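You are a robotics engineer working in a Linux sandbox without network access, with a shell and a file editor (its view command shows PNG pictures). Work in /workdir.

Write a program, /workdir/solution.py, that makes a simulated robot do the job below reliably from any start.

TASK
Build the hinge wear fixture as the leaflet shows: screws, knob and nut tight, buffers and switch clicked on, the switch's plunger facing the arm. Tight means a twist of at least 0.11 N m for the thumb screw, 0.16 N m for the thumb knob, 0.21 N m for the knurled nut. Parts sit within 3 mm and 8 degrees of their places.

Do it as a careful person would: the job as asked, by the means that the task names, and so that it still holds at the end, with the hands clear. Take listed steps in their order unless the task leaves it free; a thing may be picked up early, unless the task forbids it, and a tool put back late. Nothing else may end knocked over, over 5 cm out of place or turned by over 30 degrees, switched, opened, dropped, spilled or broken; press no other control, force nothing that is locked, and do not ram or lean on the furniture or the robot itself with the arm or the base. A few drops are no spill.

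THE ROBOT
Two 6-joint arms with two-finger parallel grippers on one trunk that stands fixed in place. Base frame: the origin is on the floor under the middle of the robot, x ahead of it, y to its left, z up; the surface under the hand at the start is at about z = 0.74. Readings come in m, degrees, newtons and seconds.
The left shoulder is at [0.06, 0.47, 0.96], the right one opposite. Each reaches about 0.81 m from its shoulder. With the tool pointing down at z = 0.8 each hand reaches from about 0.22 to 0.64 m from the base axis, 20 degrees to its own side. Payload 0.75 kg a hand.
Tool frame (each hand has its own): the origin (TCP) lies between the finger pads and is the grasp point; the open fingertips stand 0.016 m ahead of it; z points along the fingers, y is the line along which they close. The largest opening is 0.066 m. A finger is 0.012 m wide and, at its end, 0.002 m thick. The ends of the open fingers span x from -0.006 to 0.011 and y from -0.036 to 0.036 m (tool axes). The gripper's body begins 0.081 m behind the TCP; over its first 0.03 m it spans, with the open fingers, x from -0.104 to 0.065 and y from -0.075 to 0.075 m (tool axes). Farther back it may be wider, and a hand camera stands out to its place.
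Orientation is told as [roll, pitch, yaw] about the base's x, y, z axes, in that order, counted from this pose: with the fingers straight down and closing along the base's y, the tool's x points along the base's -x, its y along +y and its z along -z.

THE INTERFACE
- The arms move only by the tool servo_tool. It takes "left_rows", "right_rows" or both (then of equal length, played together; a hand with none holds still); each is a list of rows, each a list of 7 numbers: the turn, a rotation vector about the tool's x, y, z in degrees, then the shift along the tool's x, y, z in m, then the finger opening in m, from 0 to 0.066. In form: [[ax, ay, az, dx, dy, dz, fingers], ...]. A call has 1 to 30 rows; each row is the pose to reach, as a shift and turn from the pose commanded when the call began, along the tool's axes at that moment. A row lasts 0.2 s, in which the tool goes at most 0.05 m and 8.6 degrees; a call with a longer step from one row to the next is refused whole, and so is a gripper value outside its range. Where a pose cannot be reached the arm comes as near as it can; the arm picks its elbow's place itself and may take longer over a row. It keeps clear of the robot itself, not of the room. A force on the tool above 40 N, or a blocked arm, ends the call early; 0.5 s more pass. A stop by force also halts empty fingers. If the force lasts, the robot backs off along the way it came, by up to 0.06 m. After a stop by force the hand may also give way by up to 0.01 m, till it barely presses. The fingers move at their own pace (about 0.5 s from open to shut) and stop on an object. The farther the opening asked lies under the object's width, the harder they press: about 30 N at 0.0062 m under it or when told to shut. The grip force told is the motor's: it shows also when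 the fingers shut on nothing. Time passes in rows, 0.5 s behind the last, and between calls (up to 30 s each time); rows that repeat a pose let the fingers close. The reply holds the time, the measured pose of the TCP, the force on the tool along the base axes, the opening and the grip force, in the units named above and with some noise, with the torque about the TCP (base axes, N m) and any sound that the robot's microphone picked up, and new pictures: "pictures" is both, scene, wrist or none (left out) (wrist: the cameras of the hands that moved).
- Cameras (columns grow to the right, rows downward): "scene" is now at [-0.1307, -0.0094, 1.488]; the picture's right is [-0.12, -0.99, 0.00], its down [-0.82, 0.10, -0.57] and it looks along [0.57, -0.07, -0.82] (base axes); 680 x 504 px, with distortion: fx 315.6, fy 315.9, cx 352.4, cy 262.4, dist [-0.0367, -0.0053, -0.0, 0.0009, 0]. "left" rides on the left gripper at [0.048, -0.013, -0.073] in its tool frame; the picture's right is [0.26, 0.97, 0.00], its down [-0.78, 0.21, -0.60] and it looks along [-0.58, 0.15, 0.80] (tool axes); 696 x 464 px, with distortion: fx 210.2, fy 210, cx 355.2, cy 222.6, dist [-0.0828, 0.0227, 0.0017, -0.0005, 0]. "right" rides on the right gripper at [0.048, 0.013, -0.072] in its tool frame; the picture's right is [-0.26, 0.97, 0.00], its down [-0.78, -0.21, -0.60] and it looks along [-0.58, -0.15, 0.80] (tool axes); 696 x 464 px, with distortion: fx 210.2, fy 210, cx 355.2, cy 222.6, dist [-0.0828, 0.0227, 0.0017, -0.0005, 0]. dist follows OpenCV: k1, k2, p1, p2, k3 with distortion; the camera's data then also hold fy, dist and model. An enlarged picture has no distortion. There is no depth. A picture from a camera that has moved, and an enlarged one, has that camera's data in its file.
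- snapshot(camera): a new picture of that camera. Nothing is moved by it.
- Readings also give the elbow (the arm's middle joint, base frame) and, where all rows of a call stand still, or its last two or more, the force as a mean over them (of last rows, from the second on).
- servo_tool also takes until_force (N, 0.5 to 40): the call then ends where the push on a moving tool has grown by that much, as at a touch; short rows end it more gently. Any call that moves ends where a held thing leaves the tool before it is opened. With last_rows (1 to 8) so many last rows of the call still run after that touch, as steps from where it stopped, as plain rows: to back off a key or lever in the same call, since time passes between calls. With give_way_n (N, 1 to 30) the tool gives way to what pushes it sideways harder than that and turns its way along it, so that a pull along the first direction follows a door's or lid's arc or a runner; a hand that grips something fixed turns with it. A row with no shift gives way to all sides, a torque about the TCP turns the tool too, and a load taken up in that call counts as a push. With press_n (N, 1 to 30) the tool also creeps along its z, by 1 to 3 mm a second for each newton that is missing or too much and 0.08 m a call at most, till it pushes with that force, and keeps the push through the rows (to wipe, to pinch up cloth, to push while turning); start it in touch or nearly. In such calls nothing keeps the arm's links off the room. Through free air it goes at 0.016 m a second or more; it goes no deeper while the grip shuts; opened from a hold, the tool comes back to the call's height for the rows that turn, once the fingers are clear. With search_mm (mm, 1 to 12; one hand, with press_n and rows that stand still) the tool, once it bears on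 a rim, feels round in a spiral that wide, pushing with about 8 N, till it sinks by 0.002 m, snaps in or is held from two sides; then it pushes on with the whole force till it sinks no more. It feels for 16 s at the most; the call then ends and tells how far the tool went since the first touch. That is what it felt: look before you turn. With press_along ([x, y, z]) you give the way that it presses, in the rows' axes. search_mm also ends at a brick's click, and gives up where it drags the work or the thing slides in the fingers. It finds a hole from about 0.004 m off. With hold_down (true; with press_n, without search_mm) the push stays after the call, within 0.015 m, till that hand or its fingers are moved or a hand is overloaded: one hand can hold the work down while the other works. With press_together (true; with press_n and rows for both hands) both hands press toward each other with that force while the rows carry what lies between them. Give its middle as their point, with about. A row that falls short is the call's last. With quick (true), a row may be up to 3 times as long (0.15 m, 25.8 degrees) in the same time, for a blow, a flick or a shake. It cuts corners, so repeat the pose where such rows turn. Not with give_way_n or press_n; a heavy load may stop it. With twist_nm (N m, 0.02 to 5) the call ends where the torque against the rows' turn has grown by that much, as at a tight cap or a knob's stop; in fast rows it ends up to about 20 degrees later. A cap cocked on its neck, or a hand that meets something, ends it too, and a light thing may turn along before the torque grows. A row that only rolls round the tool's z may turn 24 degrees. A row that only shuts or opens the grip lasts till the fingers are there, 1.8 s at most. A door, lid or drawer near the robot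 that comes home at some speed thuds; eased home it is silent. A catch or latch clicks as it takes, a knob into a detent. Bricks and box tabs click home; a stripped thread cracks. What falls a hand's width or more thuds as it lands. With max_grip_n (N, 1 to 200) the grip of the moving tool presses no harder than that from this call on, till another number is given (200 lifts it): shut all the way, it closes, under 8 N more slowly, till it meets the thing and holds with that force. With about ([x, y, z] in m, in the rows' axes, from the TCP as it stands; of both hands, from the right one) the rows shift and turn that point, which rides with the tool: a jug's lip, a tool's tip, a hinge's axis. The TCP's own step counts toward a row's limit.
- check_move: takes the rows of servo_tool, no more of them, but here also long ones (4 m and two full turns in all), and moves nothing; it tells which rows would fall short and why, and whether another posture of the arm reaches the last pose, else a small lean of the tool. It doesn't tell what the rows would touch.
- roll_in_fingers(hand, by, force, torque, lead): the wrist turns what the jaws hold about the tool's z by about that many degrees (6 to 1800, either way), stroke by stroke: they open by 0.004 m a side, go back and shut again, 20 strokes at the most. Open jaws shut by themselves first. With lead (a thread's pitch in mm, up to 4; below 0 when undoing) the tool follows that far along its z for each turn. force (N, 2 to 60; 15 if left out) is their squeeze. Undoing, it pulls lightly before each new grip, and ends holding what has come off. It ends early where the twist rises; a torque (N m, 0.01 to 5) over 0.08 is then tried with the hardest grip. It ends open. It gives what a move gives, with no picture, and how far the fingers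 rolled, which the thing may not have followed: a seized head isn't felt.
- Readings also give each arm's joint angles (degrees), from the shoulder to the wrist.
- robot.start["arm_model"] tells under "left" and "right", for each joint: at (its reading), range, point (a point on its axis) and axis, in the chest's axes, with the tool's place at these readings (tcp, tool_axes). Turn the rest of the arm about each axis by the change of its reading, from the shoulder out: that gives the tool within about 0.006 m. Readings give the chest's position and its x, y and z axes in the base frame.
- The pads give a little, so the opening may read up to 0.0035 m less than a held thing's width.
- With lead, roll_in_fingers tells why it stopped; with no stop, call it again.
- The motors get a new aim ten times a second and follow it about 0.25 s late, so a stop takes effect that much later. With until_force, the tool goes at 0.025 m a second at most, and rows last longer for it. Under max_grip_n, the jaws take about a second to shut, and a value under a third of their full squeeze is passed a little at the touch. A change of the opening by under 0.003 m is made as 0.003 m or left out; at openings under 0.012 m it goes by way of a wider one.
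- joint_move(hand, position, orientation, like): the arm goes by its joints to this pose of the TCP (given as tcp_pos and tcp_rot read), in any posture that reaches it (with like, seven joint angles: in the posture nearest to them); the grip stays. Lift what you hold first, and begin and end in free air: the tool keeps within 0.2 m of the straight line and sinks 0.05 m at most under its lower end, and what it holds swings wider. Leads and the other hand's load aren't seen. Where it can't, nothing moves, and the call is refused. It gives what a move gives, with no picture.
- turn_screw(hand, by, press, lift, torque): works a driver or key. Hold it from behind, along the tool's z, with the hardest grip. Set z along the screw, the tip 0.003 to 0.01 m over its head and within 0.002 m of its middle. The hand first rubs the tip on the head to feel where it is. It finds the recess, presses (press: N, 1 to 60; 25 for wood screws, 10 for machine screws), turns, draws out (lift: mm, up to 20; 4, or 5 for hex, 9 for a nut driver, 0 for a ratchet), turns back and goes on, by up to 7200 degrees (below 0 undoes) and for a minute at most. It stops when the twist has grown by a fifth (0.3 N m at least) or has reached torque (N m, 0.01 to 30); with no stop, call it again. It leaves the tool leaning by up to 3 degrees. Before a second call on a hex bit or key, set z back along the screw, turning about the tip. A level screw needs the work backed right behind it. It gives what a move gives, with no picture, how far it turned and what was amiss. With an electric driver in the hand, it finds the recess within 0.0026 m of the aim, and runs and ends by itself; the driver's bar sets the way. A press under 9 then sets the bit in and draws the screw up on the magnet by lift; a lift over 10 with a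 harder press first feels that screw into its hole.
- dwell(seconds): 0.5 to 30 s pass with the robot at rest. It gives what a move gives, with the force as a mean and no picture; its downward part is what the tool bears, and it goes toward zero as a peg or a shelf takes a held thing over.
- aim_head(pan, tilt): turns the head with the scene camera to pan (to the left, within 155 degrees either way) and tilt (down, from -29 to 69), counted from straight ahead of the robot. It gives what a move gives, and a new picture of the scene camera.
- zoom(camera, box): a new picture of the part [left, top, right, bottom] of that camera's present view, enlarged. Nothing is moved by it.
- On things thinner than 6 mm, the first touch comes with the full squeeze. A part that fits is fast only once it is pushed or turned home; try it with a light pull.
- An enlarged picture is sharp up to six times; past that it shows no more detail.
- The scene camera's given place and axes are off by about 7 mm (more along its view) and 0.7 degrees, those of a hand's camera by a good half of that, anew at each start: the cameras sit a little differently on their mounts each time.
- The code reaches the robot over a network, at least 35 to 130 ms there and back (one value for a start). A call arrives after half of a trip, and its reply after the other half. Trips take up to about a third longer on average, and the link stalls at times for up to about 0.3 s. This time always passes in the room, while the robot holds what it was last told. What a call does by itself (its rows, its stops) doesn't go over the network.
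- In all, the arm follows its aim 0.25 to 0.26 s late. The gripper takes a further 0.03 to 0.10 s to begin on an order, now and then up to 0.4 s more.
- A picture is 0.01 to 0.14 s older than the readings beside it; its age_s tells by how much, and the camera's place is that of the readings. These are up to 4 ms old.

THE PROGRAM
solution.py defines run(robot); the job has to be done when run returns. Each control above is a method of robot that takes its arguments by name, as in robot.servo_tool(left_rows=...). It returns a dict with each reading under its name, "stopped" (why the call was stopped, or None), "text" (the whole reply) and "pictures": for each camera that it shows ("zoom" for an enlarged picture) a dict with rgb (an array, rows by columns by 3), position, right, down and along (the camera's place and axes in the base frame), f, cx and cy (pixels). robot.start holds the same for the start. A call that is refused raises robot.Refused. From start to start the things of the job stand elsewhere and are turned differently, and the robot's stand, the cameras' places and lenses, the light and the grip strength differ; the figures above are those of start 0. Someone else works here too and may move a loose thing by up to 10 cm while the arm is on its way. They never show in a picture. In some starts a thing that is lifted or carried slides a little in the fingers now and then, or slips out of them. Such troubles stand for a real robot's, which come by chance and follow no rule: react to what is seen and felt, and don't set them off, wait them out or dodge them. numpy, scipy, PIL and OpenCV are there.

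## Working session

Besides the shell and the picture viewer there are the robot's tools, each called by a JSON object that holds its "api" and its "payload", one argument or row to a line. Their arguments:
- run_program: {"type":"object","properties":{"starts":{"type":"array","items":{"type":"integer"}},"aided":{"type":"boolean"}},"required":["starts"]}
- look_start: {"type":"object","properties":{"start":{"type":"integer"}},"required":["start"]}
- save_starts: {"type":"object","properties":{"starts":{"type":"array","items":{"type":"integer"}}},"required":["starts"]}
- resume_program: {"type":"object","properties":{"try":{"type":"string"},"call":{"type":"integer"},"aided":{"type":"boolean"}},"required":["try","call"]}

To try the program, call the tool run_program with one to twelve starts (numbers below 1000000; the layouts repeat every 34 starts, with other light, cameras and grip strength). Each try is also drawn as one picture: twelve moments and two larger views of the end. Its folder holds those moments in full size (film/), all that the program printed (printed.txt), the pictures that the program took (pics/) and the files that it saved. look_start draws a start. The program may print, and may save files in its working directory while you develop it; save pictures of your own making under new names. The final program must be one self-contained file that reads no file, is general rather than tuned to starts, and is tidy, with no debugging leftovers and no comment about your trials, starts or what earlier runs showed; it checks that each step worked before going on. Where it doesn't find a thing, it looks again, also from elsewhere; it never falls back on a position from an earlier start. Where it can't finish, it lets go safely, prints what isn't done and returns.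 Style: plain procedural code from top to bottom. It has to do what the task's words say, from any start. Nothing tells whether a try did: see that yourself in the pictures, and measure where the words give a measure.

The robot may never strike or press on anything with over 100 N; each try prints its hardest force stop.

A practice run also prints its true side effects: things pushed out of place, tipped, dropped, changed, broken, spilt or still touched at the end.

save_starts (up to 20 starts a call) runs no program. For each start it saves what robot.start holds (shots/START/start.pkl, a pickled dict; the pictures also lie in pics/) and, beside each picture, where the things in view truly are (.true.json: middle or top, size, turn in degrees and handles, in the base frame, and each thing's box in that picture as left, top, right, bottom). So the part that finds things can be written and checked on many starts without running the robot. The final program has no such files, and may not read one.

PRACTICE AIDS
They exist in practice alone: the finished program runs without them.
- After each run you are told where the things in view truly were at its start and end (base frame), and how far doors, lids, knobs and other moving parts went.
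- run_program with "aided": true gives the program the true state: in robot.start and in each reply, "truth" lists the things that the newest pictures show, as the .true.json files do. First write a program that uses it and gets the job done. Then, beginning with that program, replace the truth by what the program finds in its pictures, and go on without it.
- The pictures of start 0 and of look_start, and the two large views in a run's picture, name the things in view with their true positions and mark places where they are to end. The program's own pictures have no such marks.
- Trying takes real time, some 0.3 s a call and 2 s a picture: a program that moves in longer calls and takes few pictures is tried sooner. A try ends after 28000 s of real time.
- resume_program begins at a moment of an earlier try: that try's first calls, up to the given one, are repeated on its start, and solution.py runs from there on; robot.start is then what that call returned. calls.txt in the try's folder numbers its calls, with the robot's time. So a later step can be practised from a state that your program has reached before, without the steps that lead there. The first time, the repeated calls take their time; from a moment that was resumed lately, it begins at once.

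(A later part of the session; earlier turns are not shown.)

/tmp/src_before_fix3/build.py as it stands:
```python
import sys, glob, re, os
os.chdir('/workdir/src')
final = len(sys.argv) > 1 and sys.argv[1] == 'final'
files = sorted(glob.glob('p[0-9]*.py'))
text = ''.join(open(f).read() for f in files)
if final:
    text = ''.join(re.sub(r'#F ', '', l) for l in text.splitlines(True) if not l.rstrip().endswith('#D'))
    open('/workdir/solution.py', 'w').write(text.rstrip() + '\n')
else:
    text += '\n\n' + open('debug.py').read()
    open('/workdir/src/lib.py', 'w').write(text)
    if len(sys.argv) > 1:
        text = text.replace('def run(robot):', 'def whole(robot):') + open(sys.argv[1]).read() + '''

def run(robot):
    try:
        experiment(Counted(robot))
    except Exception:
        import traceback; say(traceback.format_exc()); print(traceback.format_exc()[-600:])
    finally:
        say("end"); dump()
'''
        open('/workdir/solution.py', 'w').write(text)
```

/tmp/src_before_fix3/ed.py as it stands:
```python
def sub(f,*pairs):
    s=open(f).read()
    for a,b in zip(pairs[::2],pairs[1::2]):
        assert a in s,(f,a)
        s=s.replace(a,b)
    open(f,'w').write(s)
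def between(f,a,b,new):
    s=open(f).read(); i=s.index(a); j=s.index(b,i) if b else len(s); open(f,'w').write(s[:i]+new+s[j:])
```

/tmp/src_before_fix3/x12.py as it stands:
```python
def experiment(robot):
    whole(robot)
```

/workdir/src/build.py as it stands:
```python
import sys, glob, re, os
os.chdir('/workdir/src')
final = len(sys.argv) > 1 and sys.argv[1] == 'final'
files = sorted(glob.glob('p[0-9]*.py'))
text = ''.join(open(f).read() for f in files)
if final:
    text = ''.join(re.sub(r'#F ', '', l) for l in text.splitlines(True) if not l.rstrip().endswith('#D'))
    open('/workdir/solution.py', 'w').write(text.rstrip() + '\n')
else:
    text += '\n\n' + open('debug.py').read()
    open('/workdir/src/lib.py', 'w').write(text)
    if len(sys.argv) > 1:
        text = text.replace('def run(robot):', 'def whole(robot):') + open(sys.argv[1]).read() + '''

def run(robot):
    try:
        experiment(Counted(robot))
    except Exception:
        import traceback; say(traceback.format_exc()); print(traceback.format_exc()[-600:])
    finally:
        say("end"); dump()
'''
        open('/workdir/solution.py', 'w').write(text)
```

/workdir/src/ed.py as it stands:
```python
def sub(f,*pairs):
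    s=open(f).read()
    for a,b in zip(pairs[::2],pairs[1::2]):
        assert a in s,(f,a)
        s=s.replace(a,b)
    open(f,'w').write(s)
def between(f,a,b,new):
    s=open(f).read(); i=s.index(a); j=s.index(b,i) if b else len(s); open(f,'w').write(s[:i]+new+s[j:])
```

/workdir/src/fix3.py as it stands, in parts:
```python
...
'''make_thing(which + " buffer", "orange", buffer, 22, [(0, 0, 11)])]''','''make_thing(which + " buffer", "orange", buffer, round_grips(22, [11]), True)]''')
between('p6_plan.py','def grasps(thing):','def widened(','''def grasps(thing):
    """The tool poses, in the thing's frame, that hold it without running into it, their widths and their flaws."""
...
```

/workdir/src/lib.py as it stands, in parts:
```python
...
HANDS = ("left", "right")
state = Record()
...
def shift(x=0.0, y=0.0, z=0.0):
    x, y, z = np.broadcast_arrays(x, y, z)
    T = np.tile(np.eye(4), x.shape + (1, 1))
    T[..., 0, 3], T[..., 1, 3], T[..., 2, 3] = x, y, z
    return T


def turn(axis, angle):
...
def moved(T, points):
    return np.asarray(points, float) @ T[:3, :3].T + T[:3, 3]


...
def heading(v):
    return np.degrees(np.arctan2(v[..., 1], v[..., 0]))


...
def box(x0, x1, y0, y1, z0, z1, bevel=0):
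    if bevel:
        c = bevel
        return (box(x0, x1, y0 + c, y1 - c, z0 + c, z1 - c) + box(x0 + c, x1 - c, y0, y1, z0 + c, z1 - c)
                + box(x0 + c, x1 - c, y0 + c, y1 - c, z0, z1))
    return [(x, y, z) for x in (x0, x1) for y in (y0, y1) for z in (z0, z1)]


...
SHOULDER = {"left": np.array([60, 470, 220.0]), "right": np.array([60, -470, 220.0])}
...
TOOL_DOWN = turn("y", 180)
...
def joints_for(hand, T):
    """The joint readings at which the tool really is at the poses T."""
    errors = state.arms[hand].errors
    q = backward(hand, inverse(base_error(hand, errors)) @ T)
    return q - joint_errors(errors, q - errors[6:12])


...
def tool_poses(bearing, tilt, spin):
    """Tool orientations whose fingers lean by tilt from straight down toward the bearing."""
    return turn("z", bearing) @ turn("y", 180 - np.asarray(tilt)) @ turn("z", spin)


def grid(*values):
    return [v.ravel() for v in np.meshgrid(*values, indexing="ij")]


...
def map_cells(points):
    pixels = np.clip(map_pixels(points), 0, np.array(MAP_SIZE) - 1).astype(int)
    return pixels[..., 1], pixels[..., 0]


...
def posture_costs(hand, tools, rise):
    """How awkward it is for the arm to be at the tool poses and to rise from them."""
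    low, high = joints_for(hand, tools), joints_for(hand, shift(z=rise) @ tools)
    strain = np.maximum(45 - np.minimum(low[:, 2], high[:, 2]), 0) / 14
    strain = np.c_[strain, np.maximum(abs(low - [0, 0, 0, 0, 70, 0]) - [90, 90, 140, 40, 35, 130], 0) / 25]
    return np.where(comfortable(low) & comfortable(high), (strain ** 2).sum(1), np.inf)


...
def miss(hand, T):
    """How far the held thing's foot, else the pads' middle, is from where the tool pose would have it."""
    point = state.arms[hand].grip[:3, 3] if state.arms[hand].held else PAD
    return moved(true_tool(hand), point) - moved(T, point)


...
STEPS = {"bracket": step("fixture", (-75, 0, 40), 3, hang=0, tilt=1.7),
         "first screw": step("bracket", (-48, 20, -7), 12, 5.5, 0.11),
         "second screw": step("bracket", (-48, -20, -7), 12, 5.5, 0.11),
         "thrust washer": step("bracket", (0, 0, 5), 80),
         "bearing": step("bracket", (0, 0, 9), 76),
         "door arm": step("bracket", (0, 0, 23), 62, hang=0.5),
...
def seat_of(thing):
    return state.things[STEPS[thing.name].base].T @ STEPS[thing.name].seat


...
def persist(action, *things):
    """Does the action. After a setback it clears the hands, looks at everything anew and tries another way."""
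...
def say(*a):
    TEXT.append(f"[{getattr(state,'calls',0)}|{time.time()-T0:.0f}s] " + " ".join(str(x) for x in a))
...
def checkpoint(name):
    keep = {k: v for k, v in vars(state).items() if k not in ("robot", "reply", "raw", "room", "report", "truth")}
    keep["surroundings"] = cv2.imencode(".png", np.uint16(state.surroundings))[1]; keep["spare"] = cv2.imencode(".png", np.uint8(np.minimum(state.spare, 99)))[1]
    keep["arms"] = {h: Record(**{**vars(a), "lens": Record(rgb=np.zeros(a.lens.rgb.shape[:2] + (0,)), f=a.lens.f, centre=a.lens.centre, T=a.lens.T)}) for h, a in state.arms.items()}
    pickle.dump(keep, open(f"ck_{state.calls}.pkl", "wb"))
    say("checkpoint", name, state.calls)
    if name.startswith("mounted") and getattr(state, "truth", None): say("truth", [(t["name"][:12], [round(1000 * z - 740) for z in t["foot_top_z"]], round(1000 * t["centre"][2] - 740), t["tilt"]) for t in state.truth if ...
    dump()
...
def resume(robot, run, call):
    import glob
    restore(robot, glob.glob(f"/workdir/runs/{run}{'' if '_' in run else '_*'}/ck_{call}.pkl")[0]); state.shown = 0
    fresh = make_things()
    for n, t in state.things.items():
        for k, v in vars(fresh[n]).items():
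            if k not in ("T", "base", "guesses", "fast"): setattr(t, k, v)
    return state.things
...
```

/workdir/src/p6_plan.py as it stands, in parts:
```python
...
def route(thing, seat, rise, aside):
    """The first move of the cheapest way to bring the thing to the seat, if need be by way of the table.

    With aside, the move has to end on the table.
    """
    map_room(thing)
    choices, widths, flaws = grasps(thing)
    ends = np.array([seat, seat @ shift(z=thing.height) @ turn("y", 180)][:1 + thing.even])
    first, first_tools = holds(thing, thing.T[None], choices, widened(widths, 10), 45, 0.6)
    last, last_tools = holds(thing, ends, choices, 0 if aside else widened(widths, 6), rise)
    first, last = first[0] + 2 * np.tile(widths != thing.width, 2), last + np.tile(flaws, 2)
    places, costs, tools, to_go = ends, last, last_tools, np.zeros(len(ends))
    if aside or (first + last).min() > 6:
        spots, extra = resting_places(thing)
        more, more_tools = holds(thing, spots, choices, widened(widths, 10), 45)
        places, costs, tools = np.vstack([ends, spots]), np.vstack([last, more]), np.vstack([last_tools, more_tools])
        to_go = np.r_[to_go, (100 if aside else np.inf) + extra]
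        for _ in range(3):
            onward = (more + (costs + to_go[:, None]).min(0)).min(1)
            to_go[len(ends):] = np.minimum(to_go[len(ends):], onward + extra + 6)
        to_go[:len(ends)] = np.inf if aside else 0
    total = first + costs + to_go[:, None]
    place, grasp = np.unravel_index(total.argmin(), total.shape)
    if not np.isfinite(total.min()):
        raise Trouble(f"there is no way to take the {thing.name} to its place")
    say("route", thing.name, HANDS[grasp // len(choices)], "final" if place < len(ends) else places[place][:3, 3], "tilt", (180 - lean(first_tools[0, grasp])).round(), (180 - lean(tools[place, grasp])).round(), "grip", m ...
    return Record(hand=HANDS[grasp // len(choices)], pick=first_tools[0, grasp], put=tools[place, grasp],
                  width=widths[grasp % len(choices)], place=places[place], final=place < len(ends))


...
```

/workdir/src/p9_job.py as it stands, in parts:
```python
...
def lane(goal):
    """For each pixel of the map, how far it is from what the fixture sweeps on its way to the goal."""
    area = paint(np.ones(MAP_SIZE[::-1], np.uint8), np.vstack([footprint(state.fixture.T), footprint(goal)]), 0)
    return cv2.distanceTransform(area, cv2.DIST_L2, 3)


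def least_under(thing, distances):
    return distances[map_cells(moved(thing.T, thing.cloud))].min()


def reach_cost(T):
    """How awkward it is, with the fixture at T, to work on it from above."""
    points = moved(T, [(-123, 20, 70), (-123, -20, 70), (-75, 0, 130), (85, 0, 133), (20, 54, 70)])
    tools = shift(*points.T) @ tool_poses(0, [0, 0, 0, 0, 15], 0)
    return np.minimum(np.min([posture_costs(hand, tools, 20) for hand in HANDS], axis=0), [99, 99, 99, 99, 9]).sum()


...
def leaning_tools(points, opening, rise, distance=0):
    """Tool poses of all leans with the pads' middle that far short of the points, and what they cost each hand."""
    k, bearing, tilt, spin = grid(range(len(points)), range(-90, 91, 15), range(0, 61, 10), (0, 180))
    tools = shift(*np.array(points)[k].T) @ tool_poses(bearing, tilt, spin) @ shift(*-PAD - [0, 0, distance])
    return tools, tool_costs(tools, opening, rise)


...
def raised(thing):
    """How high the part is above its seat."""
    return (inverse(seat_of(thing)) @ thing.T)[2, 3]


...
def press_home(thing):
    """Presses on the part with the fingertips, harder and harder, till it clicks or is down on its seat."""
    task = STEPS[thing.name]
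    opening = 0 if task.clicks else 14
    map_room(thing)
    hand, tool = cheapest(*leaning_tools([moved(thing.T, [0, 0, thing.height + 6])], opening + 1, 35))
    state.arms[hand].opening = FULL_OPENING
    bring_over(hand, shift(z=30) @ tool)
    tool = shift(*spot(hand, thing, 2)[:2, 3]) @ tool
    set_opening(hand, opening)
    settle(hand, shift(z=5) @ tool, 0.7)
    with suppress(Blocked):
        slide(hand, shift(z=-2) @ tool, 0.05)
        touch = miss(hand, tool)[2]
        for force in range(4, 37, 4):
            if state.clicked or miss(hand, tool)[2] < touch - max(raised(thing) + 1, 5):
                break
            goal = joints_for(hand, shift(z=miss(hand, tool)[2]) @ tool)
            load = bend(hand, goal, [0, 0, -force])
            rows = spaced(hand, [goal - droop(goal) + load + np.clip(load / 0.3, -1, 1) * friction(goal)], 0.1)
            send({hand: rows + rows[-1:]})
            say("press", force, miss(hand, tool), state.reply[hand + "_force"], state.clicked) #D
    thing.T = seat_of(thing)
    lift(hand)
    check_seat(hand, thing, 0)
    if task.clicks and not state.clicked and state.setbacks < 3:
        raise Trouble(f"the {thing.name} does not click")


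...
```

```bash
cd /workdir/src; cat > fix4.py <<'EOF'
from ed import *
between('p9_job.py','def reach_cost(T):','def leaning_tools(','''def reach_cost(T):
    """How awkward it is, with the fixture at T, to work on it from above and to reach the switch's holder."""
    tools = shift(*moved(T, [(-123, 20, 70), (-123, -20, 70), (-75, 0, 130), (85, 0, 133)]).T) @ TOOL_DOWN
    cost = np.minimum(np.min([posture_costs(hand, tools, 20) for hand in HANDS], axis=0), 99).sum()
    switch, holder = state.things["switch"], moved(T, [(20, 52, 76)])
    if switch.T is not None and not switch.base:
        hand = HANDS[int(switch.T[1, 3] < 0)]
        cost += min(posture_costs(hand, shift(*holder.T) @ tool_poses(heading(holder - SHOULDER[hand]), 12, 0), 20)[0], 6)
    return cost


def working_place():
    """The place for the fixture that is best to reach and disturbs least."""
    start, options = state.fixture.T, []
    square = turn("z", 90 * np.sign(heading(start[:3, 0])))
    for goal in shift(*grid(range(400, 521, 10), range(-100, 101, 10))) @ square:
        nearer, aside = start[0, 3] - goal[0, 3], abs(start[1, 3] - goal[1, 3])
        if aside < 10 + 0.35 * nearer and state.spare[map_cells(moved(goal, box(-150, 150, -70, 70, 0, 0)))].min() > 4:
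            cost = np.mean([reach_cost(shift(x, y) @ goal) for x, y in ((0, 0), (4, 5), (4, -5))])
            options.append((cost + abs(nearer) / 60 + aside / 25, goal))
    for _, goal in sorted(options, key=lambda option: option[0]):
        rack = state.things["rack"]
        if rack.T is None or least_under(rack, lane(goal)) > 10:
            return goal
    return start


''')
EOF
python fix4.py && python build.py x12.py && timeout 550 python dry.py | cut -c1-900
```

```text
0 from [-90. 505.  -0.] 204.0 to [-90. 430.   0.] 0.0
    door arm right [ 662.5 -413.61 0. ] 10 10 [0.06 0.06 8.01] | pull right 0 -90.0 | pull left 0 -90.0 | bracket left [638. 280. 0.] 30 30 [0.56 0.56 6.31] 9
1 from [-87. 626.  77.] 402.0 to [-90. 400.  30.] 0.0
    door arm left [540. 275. 0.] 0 0 [0.02 0. 8.35] | sleeve left [480. 260. 0.] 0 0 [0. 0. 6.37] | knob left [620. 420. 0.] 0 0 [0.01 0. 7.18] | nut right [ 500. -160. 0.] 20 20 [0.69 0.25 6.67] | silver disc right [ 400. -180. 0.] 0 0 [0. 0. 6.28] | switch right [ 560. -195. 0.] 15 15 [0.22 0.14 6.86] | pull right 30 75.0 | pull left 20 -90.0 | second screw left [380. 586. 9.5] 0 0 [ 0.06 0. 11.37] | switch right final 15 15 [0.14 4.23 0. ] 12
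2 from [-95. 589.  49.] 402.0 to [-90. 400.  30.] 0.0
    door arm left [602.5 426.39 0. ] 10 10 [0.23 0.06 7.63] | first screw right [ 493. -167.88 9.5 ] 20 20 [ 0.25 0.25 11.52] | knob left [500. 440. 0.] 10 10 [0.06 0.06 7.58] | gold disc right [ 400. -180. 0.] 0 0 [0. 0. 6.19] | pull right 20 90.0 | pull left 10 -60.0 | first screw right [ 492.12 -187. 9.5 ] 0 0 [ 0. 0. 21.62] | first screw right [520. -14. 9.5] 40 40 [ 1. 1.13 11.5 ] | second screw left [400. 506. 9.5] 10 10 [ 0.1 0.07 11.06] | bush left [560. 410.7 12. ] 40 50 [ 1. 1.61 11.27] | switch right final 15 15 [1.31 4.23 0. ] 15
3 from [-90. 505. -50.] 204.1 to [-90. 410. -50.] 0.0
    door arm right [ 473.61 -362.5 0. ] 0 0 [0. 0. 7.27] | first buffer right [ 420. -400. 0.] 0 0 [0. 0. 6.89] | pull right 0 -90.0 | pull left 10 -90.0 6
4 from [ 90. 560.  63.] 396.0 to [ 90. 400.  60.] 0.0
    door arm left [597.5 406.39 0. ] 10 10 [0.1 0.06 7.24] | nut left [540. 260. 0.] 15 15 [0.14 0.14 7.39] | gold disc right [ 480. -180. 0.] 0 0 [0. 0. 8.24] | switch left [637.5 344.33 0. ] 10 10 [0.06 0.06 7.54] | pull left 0 -90.0 | pull right 30 90.0 | bracket left [598. 200. 0.] 30 30 [0.59 0.56 6.45] | second screw left final 30 60 [0.56 4.92 0. ] | thrust washer left final 10 10 [0.06 5.78 0. ] | second buffer right [520. 0. 0.] 20 20 [0.25 0.55 8.7 ] 10
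5 from [-90. 505.  -0.] 204.0 to [-90. 430.   0.] 0.0
    door arm right [ 542.5 -373.61 0. ] 0 0 [0.05 0.03 7.16] | black disc right [ 340. -240. 0.] 0 0 [0. 0. 6.24] | pull right 0 -90.0 | pull left 0 -90.0 | first screw left [493. 247.88 9.5 ] 15 0 [ 1.87 0. 11.13] | second screw left [493. 247.88 9.5 ] 0 0 [ 0. 0. 11.74] 8
7 from [102. 571.  50.] 402.0 to [ 90. 410.  50.] 0.0
    door arm left [693.61 477.5 0. ] 0 0 [0. 0. 7.69] | black disc right [ 360. -160. 0.] 0 0 [0. 0. 8.15] | gold disc left [340. 260. 0.] 10 10 [0.07 0.06 7.17] | pull left 0 -90.0 | pull right 30 75.0 | second screw left [560. 346. 9.5] 40 50 [ 5. 1.57 14.15] | second screw left final 30 60 [0.56 4.77 0. ] | thrust washer left final 15 15 [0.14 5.84 0. ] | second buffer right [540. 0. 0.] 30 30 [0.56 0.59 9. ] 10
8 from [ 93. 622.  51.] 402.0 to [ 90. 410.  50.] 0.0
    door arm left [573.61 642.5 0. ] 0 0 [0. 0. 8.12] | bearing left [620. 380. 0.] 0 0 [0. 0. 7.13] | switch right [ 382.5 -204.33 0. ] 0 0 [0. 0. 7.56] | pull left 10 -90.0 | pull right 30 60.0 | second screw left final 30 60 [0.56 4.77 0. ] | thrust washer left final 15 15 [0.14 5.84 0. ] | second buffer right [540. 0. 0.] 30 30 [0.56 0.59 8.55] 9
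12 from [ 80. 575.  71.] 402.0 to [ 90. 400.  60.] 0.0
    door arm left [685. 420. 0.] 0 0 [0. 0. 7.5] | pull left 0 -90.0 | pull right 30 90.0 | first screw left [386. 520. 9.5] 15 0 [ 1.82 0. 11.16] | second screw left final 30 60 [1.92 7.07 0. ] | thrust washer left final 10 10 [0.06 5.78 0. ] | second buffer right [520. 0. 0.] 20 20 [0.25 0.55 8.55] 8
13 from [-90. 605. -50.] 402.0 to [-90. 450. -20.] 0.0
    door arm right [ 420. -545. 0.] 0 0 [0. 0. 7.22] | bush left [580. 240. 0.] 0 0 [0. 0. 6.65] | switch right [ 520. -355. 0.] 0 0 [0. 0. 7.16] | pull right 0 -90.0 | pull left 30 -75.0 | first screw left [620. 346. 9.5] 15 0 [ 1.82 0. 10.93] 9
17 from [-90. 505.  50.] 105.0 to [-90. 400.  30.] 0.0
    door arm left [502.5 426.39 0. ] 10 10 [0.64 0.06 7.65] | bearing left [440. 260. 0.] 0 0 [0. 0. 6.35] | switch right [ 397.5 -215.67 0. ] 0 0 [0. 0. 6.97] | pull right 0 -90.0 | pull left 0 -90.0 | second screw left [560. 226. 9.5] 20 20 [ 0.58 0.3 11.3 ] | switch right final 15 15 [0.14 4.23 0. ] 8
18 from [-78. 562.  57.] 204.0 to [-90. 400.  30.] 0.0
    door arm left [582.5 306.39 0. ] 0 0 [0. 0. 7.81] | nut right [ 420. -160. 0.] 0 0 [0. 0. 6.31] | switch right [ 357.5 -215.67 0. ] 0 0 [0. 0. 6.88] | pull right 20 90.0 | pull left 0 -90.0 | second screw left [466. 520. 9.5] 0 0 [ 4. 0. 11.01] | switch right final 15 15 [0.14 4.23 0. ] 9
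```

```bash
cd /workdir/src; python - <<'EOF'
from ed import *
sub('p6_plan.py','''    places, costs, tools, to_go = ends, last, last_tools, np.zeros(len(ends))
''','''    if aside:
        last += np.repeat([4 * (seat[1, 3] * SHOULDER[hand][1] < 0) for hand in HANDS], len(choices))
    places, costs, tools, to_go = ends, last, last_tools, np.zeros(len(ends))
''')
EOF
cd /workdir; grep -n "checkpoint" runs/034_start7/say.txt | tail -12; grep -n "checkpoint" runs/034_start4/say.txt | tail -12; awk -F'[[|]' '$2>=690 && $2<=770' runs/034_start7/say.txt | cut -c1-170 | grep -v "TEXT\|settle" | head -60
```

```text
456:[622|1202s] checkpoint mounted bearing 622
468:[635|1216s] checkpoint fetched door arm 635
486:[652|1237s] checkpoint on door arm 652
491:[657|1241s] checkpoint put door arm 657
492:[657|1241s] checkpoint mounted door arm 657
507:[674|1256s] checkpoint fetched bush 674
536:[711|1385s] checkpoint on bush 711
541:[716|1391s] checkpoint put bush 716
557:[740|1446s] checkpoint setback 740
575:[777|1538s] checkpoint setback 777
594:[816|1638s] checkpoint setback 816
614:[857|1735s] checkpoint setback 857
1054:[800|1635s] checkpoint mounted bearing 800
1076:[813|1653s] checkpoint fetched door arm 813
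1117:[836|1690s] checkpoint on door arm 836
1125:[841|1697s] checkpoint put door arm 841
1126:[841|1697s] checkpoint mounted door arm 841
1143:[850|1711s] checkpoint fetched bush 850
1209:[889|1842s] checkpoint on bush 889
1217:[894|1849s] checkpoint put bush 894
1248:[916|1898s] checkpoint setback 916
1287:[953|1991s] checkpoint setback 953
1325:[989|2084s] checkpoint setback 989
1363:[1025|2177s] checkpoint setback 1025
[691|1290s]   down 37.1 [ 0.98 -1.07 42.18] [4.4, -8.7, 10.9]
[693|1298s]   down 37.2 [-0.22  0.43 38.07] [2.0, -3.4, 2.8]
[694|1300s]   down 29.2 [-0.02 -0.12 30.75] [1.5, -1.7, 3.7]
[695|1303s]   down 21.2 [-0.05  0.12 23.52] [2.3, -2.2, 3.8]
[696|1306s]   down 13.2 [ 0.03  0.1  14.67] [1.1, -3.7, 4.5]
[697|1309s]   down 5.2 [ 0.13 -0.3   9.39] [-0.5, 1.0, 6.8]
[699|1319s]   down 4.4 [ 0.27 -0.1   7.92] [1.8, -3.4, 5.4]
[700|1324s]   down -3.6 [ 0.75 -0.27  5.52] [-3.7, 5.9, 8.2]
[702|1335s]   down 0.5 [ 0.4  -0.18  5.8 ] [0.9, -1.8, 7.6]
[704|1347s]   down 0.8 [0.06 0.26 5.45] [1.1, -0.7, 6.9]
[706|1359s]   down 0.5 [ 0.35 -0.46  5.29] [-2.0, 3.5, 6.9]
[708|1370s]   down 0.3 [ 0.62 -0.33  5.03] [3.7, -4.8, 9.3]
[710|1381s]   down 0.0 [0.35 0.2  4.08] [-5.9, 11.0, 5.1]
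[711|1385s] checkpoint on bush 711
[715|1390s] view 114 715 seat fixture 0.98/280
[715|1390s] fixture [-0.31 -0.09  0.07] [ 0.03  0.02 -0.  ]
[716|1391s] view 115 716 check bush 0.96/171
[716|1391s] check bush [-0.27  0.48 -0.04  0.23  0.25  4.25]
[716|1391s] checkpoint put bush 716
[730|1432s] view 116 730 seat fixture 0.98/300
[730|1432s] fixture [0.12 0.43 0.12] [-0.07 -0.14 -0.05]
[731|1433s] view 117 731 check bush 0.96/145
[731|1433s] check bush [ 0.51  0.39 -0.02 -0.57  1.26  3.76]
[735|1441s] view 118 735 seat fixture 0.98/400
[735|1441s] fixture [ 0.35  0.61 -0.38] [-0.03 -0.06 -0.  ]
[736|1442s] view 119 736 check bush 0.95/202
[736|1442s] check bush [-0.1  -0.09 -0.05 -0.07  0.72  4.14]
[739|1445s] view 120 739 seat fixture 0.98/384
[739|1445s] fixture [-0.05 -0.04  0.1 ] [0.07 0.01 0.11]
[740|1446s] view 121 740 check bush 0.94/206
[740|1446s] check bush [ 0.37 -0.19  0.04 -0.04  0.93  4.49]
[740|1446s] SETBACK the bush does not sit on its seat
[740|1446s] checkpoint setback 740
[753|1475s] view 122 table; missing [] weak [] odd []
[753|1475s] goal [  0.   0.  90. 410.  50.   0.] 0.01533131024920171 now [ -0.    -0.    91.23 413.74  49.32  -0.  ] 0.06938769108629016
[767|1522s] view 123 767 seat fixture 0.97/317
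[767|1522s] fixture [-0.27 -0.3   0.05] [-0.06 -0.   -0.02]
[768|1523s] view 124 768 check bush 0.92/133
[768|1523s] check bush [ 0.53  0.21  0.   -0.91  0.48  4.6 ]
```

```bash
cd /workdir/src; cat > x13.py <<'EOF'
def experiment(robot):
    th = resume(robot, "034_start7", 716)
    th["bush"].T = seat_of(th["bush"]) @ shift(z=4.3)
    for name in list(STEPS)[6:10]:
        persist(mount, state.things[name]); checkpoint("mounted " + name)
EOF
python build.py x13.py
```

```text
(no output)
```

{"api": "resume_program", "payload": {
  "try": "034_start7",
  "call": 716,
  "aided": true
}}

```text
start 7: the program ran to its end; ended at 1666 s after 206 calls; force stops 1, the hardest at 40 N; side effects: none; picture: runs/035_start7/film.png
truly, at the start (base frame, m): hinge fixture middle [0.571, 0.05, 0.775], turned 102.0 degrees; pin bracket middle [0.579, 0.307, 0.782], turned 103.0 degrees; thrust washer middle [0.357, 0.51, 0.758], turned -92.0 degrees; thrust bearing middle [0.34, 0.575, 0.747], turned -164.0 degrees; door arm middle [0.388, 0.141, 0.772], turned 109.0 degrees; flanged bush middle [0.581, 0.47, 0.749], turned 62.0 degrees; spacer sleeve middle [0.288, 0.454, 0.75], turned -24.0 degrees; top washer middle [0.354, 0.45, 0.758], turned -92.0 degrees; black load disc middle [0.403, -0.15, 0.746], turned 100.0 degrees; silver load disc middle [0.609, -0.171, 0.746], turned 56.0 degrees; gold load disc middle [0.324, -0.085, 0.746], turned -42.0 degrees; thumb screw middle [0.314, 0.377, 0.754], turned 82.0 degrees; thumb screw middle [0.291, 0.061, 0.749], turned 89.0 degrees; thumb knob middle [0.487, 0.411, 0.748], turned -80.0 degrees; knurled nut middle [0.549, -0.292, 0.748], turned 57.0 degrees; count switch middle [0.478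, -0.305, 0.753], turned 144.0 degrees
truly, at the end (base frame, m): hinge fixture middle [0.415, 0.05, 0.775], turned 91.0 degrees; pin bracket middle [0.417, -0.047, 0.822], turned 91.0 degrees; thrust washer middle [0.417, -0.025, 0.787], turned 99.0 degrees; thrust bearing middle [0.416, -0.025, 0.796], turned 32.0 degrees; door arm middle [0.414, 0.061, 0.836], turned 92.0 degrees; flanged bush middle [0.416, -0.025, 0.814], turned 7.0 degrees; spacer sleeve middle [0.416, -0.025, 0.833], turned 69.0 degrees; top washer middle [0.417, -0.025, 0.845], turned -1.0 degrees; black load disc middle [0.402, -0.159, 0.746], turned 103.0 degrees; silver load disc middle [0.609, -0.171, 0.746], turned 56.0 degrees; gold load disc middle [0.32, -0.14, 0.746], turned -43.0 degrees; thumb screw middle [0.397, -0.074, 0.787], turned -14.0 degrees; thumb screw middle [0.437, -0.073, 0.787], turned -154.0 degrees; thumb knob middle [0.417, -0.025, 0.856], turned -171.0 degrees; knurled nut middle [0.549, -0.292, 0.748], turned 57.0 degrees; count switch middle [0.478, -0.305, 0.753], turned 144.0 degrees
```

```bash
cd /workdir; cut -c1-170 runs/035_start7/say.txt | grep -v "settle" | head -60
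```

```text
[719|1166s] view 1 719 spot bush 0.93/219
[719|1166s] spot [-0.12  0.76 -0.06] [-0.01 -0.13  0.  ] at [415.51 -24.77  78.15] 0.0
[731|1181s] press 4 [ 0.03 -0.21  0.14] [5.4, 6.1, 10.5] False
[732|1185s] press 8 [-0.02 -0.62 -0.62] [8.4, 9.7, 14.5] False
[733|1189s] press 12 [-0.02 -0.73 -1.55] [-0.6, -0.1, 13.4] False
[734|1194s] press 16 [-0.45 -0.51 -4.79] [-4.4, -6.5, 15.5] False
[735|1198s] press 20 [-0.41 -0.44 -4.78] [9.1, 9.1, 25.0] False
[736|1202s] press 24 [-0.49 -0.54 -4.66] [3.1, 4.1, 26.4] False
[737|1207s] press 28 [-0.5  -0.54 -4.74] [2.7, 2.6, 28.9] False
[738|1214s] STOPPED stopped in row 3 (right hand): the force on the tool passed its limit at 40 N (the readings are from after the stop); the commanded pose is now the me
[742|1220s] view 2 742 seat fixture 0.98/286
[742|1220s] fixture [ 0.26  0.3  -0.42] [ 0.01 -0.08 -0.02]
[743|1221s] view 3 743 check bush 0.92/171
[743|1221s] check bush [-0.1   0.41 -0.03 -0.11  0.86 -0.35]
[743|1221s] checkpoint mounted bush 743
[743|1221s] truth [('pin bracket', [40, 125], 82, 0), ('thrust washe', [45, 49], 47, 0), ('thrust beari', [49, 63], 56, 0), ('door arm', [63, 128], 96, 0), ('flanged bush
[743|1221s] route sleeve left final tilt 15.0 15.0 grip [ 0.  0. 10.] costs [0.14 1.73 0.  ]
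[746|1227s] view 4 746 spot sleeve 1.00/222
[746|1227s] spot [-0.45 -0.62 -0.99] [-0. -0.  0.] at [286.77 453.31   9.01] 0.0
[748|1229s] view 5 748 spot sleeve 1.00/271
[748|1229s] spot [ 0.16 -0.1   0.11] [ 0.  0. -0.] at [286.93 453.21   9.11] 0.0
[757|1239s] view 6 757 hold sleeve 1.00/214
[757|1239s] hold gap 15.8 turn [ 0.   -0.06  0.08] shift [-0.04  0.01 -0.08]
[757|1239s] checkpoint fetched sleeve 757
[757|1239s] lookout 20 14 from vertical 12.0 cost 2.6
[760|1248s] view 7 760 hold sleeve 0.99/216
[760|1248s] hold gap 15.8 turn [-0.04 -0.    0.13] shift [-0.01 -0.01 -0.05]
[761|1249s] view 8 761 seat fixture 1.00/244
[761|1249s] fixture [ 0.13 -0.03  0.25] [-0.09 -0.03  0.03]
[762|1250s] view 9 762 seat bracket 1.00/371
[762|1250s] base [0.41 0.66 0.56] strain 1.2
[773|1267s]   down 37 [ 0.72 -0.91 40.29] [2.6, -2.1, 8.3]
[774|1273s]   down 29 [ 0.9  -1.21 39.9 ] [-0.5, 1.5, 15.6]
[776|1280s]   down 34.9 [-0.48  0.68 35.28] [0.3, 0.0, 3.5]
[777|1283s]   down 26.9 [-0.33  0.77 27.71] [-0.6, -0.8, 2.7]
[778|1285s]   down 18.9 [ 0.21  0.47 19.78] [1.9, -2.9, 2.6]
[779|1288s]   down 10.9 [ 0.32  0.51 12.34] [1.8, -2.5, 4.1]
[780|1292s]   down 2.9 [0.37 0.36 4.46] [2.9, -1.7, 3.7]
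[781|1295s]   down -4 [ 0.48  0.13 -0.94] [-2.9, 3.9, 5.9]
[782|1299s] checkpoint on sleeve 782
[786|1305s] view 10 786 seat fixture 0.99/364
[786|1305s] fixture [0.22 0.08 0.08] [-0.03 -0.02 -0.06]
[787|1306s] view 11 787 check sleeve 1.00/115
[787|1306s] check sleeve [ 0.08 -0.61  0.01 -0.22  0.65 -1.27]
[787|1306s] checkpoint put sleeve 787
[787|1306s] checkpoint mounted sleeve 787
[787|1306s] truth [('pin bracket', [40, 125], 82, 0), ('thrust washe', [45, 49], 47, 0), ('thrust beari', [49, 63], 56, 0), ('door arm', [63, 128], 96, 0), ('flanged bush
[787|1307s] route top washer left final tilt 10.0 10.0 grip [0. 0. 3.] costs [0.76 1.33 0.  ]
[789|1311s] view 12 789 spot top washer 0.96/114
[789|1311s] spot [-5.56  0.13 -3.58] [ 0. -0.  0.] at [347.92 449.76  14.42] 0.0
[791|1313s] view 13 791 spot top washer 0.92/138
[791|1313s] spot [ 0.65  0.28 -0.73] [-0.  0. -0.] at [348.57 450.04  13.7 ] 0.0
[800|1326s] view 14 800 hold top washer 0.95/284
[800|1326s] hold gap 20.9 turn [-0.19  0.44 -0.2 ] shift [ 1.52  0.01 -2.43]
[800|1326s] checkpoint fetched top washer 800
[800|1326s] lookout 20 14 from vertical 9.0 cost 2.6
[803|1336s] view 15 803 hold top washer 0.99/284
[803|1336s] hold gap 20.5 turn [ 0.14 -1.08  0.2 ] shift [ 0.1   0.03 -0.39]
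[804|1337s] view 16 804 seat fixture 0.98/261
[804|1337s] fixture [-0.52  0.01 -0.02] [ 0.01  0.01 -0.05]
```

```bash
cd /workdir/src; python - <<'EOF'
from ed import *
sub('p9_job.py','''        touch = miss(hand, tool)[2]
        for force in range(4, 37, 4):
            if state.clicked or miss(hand, tool)[2] < touch - max(raised(thing) + 1, 5):
                break
            goal = joints_for(hand, shift(z=miss(hand, tool)[2]) @ tool)
''','''        levels = [miss(hand, tool)[2]] * 2
        for force in range(4, 37, 4):
            sunk = levels[0] - levels[-2] > raised(thing) - 1.5 and levels[-2] - levels[-1] < 0.4
            if state.clicked or (sunk and force > 12 and not task.clicks):
                break
            goal = joints_for(hand, shift(z=levels[-1]) @ tool)
''','''            say("press", force,''','''            levels.append(miss(hand, tool)[2])
            say("press", force,''','''    opening = 0 if task.clicks else 14
''','''    opening, state.clicked = 0 if task.clicks else 14, False
''')
EOF
python build.py x12.py; cat replay.py | head -30; cd ..; awk -F'[[|]' '$2>=150 && $2<=225' runs/034_start5/say.txt | cut -c1-200 | grep -v "TEXT\|settle" | head -50; ls runs/034_start5/pics | sed -n 60,100p | tr '\n' ' '
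```

```text
import pickle, glob, json, os, sys
import numpy as np
from PIL import Image
def loadpic(f):
    f=f[:-4]; d=json.load(open(f+'.json')); d={k:(np.array(v) if isinstance(v,list) else v) for k,v in d.items()}
    d['rgb']=np.array(Image.open(f+'.png').convert('RGB')); return d
def rundir(p): return sorted(glob.glob('/workdir/runs/'+p+'*'))[-1]
def views(p):
    """logged views of a run, rebuilt"""
    import lib
    d=rundir(p); L=pickle.load(open(d+'/log.pkl','rb')); out=[]
    fs=sorted(glob.glob(d+'/pics/*zoom.png'),key=lambda f:int(os.path.basename(f).split('_')[0]))
    Z=[int(x.split()[0]) for x in open(d+'/calls.txt') if x.split()[3:4]==['zoom']]
    for l in L:
        if l[0]=='view':
            c=fs[:len(fs)-sum(z>l[2] for z in Z)]
            out.append(lib.Record(name=l[1],call=l[2],file=c[-1],T=l[3],f=l[4],centre=l[5],found=l[6],arms=l[7]))
    return out
def getview(v):
    import lib
    return lib.make_view(loadpic(v.file)['rgb'],v.T,v.f,v.centre)
def refine(items,model,P,keys,rounds=(3,2,1.5,1.2,1,1),prior=2.0):
    """items: list of [view,T,errors]"""
    import lib
    P=dict(P)
    for s in rounds:
        m=model(P); D=[]
        for k in keys:
            m2=model(dict(P,**{k:P[k]+0.01})); D.append([(b.points-a.points)/0.01 for a,b in zip(m,m2)])
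        H=np.eye(len(keys))/prior**2; g=np.zeros(len(keys)); rs=[]; F=[]
[164|587s] view 39 table; missing [] weak [] odd [('switch', 180, 27)]
[164|587s] checkpoint pulled 164
[164|588s] goal [  0.   0. -90. 430. -10.   0.] 0.016317811416449567 now [ -0.     0.   -92.12 432.74 -10.08   0.  ] 0.01297256981556123
[164|589s] goal [  0.   0. -90. 430. -10.   0.] 0.016317811416449567 now [ -0.     0.   -92.12 432.74 -10.08   0.  ] 0.01297256981556123
[164|589s] route bracket left final tilt 0.0 0.0 grip [ 0.  0. 55.] costs [0.   0.02 0.  ]
[166|603s] view 40 166 spot bracket 0.96/487
[166|603s] spot [1.32 0.26 0.45] [ 0.   -0.    0.07] at [537.54 242.78  42.95] 0.0
[168|604s] view 41 168 spot bracket 0.97/549
[168|604s] spot [-0.18 -0.2   0.04] [-0.    0.    0.02] at [537.35 242.59  42.99] 0.0
[173|609s] view 42 173 hold bracket 0.95/417
[173|609s] hold gap 7.1 turn [-0.12 -0.88 -0.51] shift [ 0.36  0.08 -0.4 ]
[173|609s] checkpoint fetched bracket 173
[173|609s] lookout 40 14 from vertical 20.0 cost 5.1
[174|611s] STOPPED stopped in row 6 (left hand): the held thing left the tool; the commanded pose is now the measured one
[175|611s] SETBACK the arm was stopped: stopped in row 6 (left hand): the held thing left the tool; the commanded pose is now the measured one
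[175|611s] checkpoint setback 175
[188|653s] view 43 table; missing [] weak [('bracket', np.float64(1.17)), ('second screw', np.float64(1.29))] odd [('switch', 180, 27), ('second screw', 106, 17)]
[188|654s] goal [  0.   0. -90. 430. -10.   0.] 0.016317811416449567 now [  0.     0.   -92.11 432.74 -10.07  -0.  ] 0.013033979437503047
[188|655s] route bracket left final tilt 0.0 0.0 grip [ 0.  0. 55.] costs [0.05 0.1  0.  ]
[190|666s] view 44 190 spot bracket 0.34/531
[190|666s] SETBACK the bracket is not where it was
[190|666s] checkpoint setback 190
[203|700s] view 45 table; missing [] weak [('bracket', np.float64(1.19)), ('second screw', np.float64(1.26))] odd [('switch', 180, 27), ('second screw', 115, 20)]
[203|700s] goal [  0.   0. -90. 430. -10.   0.] 0.016317811416449567 now [ -0.     0.   -92.11 432.74 -10.08   0.  ] 0.013038731344675999
[203|701s] route bracket left final tilt 0.0 0.0 grip [ 0.  0. 55.] costs [0.4  0.21 0.  ]
[205|712s] view 46 205 spot bracket 0.26/553
[205|712s] SETBACK the bracket is not where it was
[205|712s] checkpoint setback 205
[218|746s] view 47 table; missing [] weak [('bracket', np.float64(1.16)), ('second screw', np.float64(1.26))] odd [('switch', 180, 27), ('second screw', 115, 20)]
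[218|747s] goal [  0.   0. -90. 430. -10.   0.] 0.016317811416449567 now [  0.     0.   -92.11 432.74 -10.08   0.  ] 0.013006935598793507
[218|748s] route bracket left final tilt 0.0 0.0 grip [ 0.  0. 55.] costs [0.82 0.12 0.  ]
[220|759s] view 48 220 spot bracket 0.27/550
[220|759s] SETBACK the bracket is not where it was
[220|759s] checkpoint setback 220
[224|764s] end
064_zoom.png 066_zoom.json 066_zoom.png 069_zoom.json 069_zoom.png 071_zoom.json 071_zoom.png 074_zoom.json 074_zoom.png 076_scene.json 076_scene.png 077_zoom.json 077_zoom.png 078_zoom.json 078_zoom.png 079_zoom.json 079_zoom.png 080_zoom.json 080_zoom.png 081_zoom.json 081_zoom.png 082_zoom.json 082_zoom.png 083_zoom.json 083_zoom.png 084_zoom.json 084_zoom.png 087_zoom.json 087_zoom.png 089_zoom.json 089_zoom.png 095_zoom.json 095_zoom.png 097_zoom.json 097_zoom.png 106_zoom.json 106_zoom.png 112_scene.json 112_scene.png 113_zoom.json 113_zoom.png 
```

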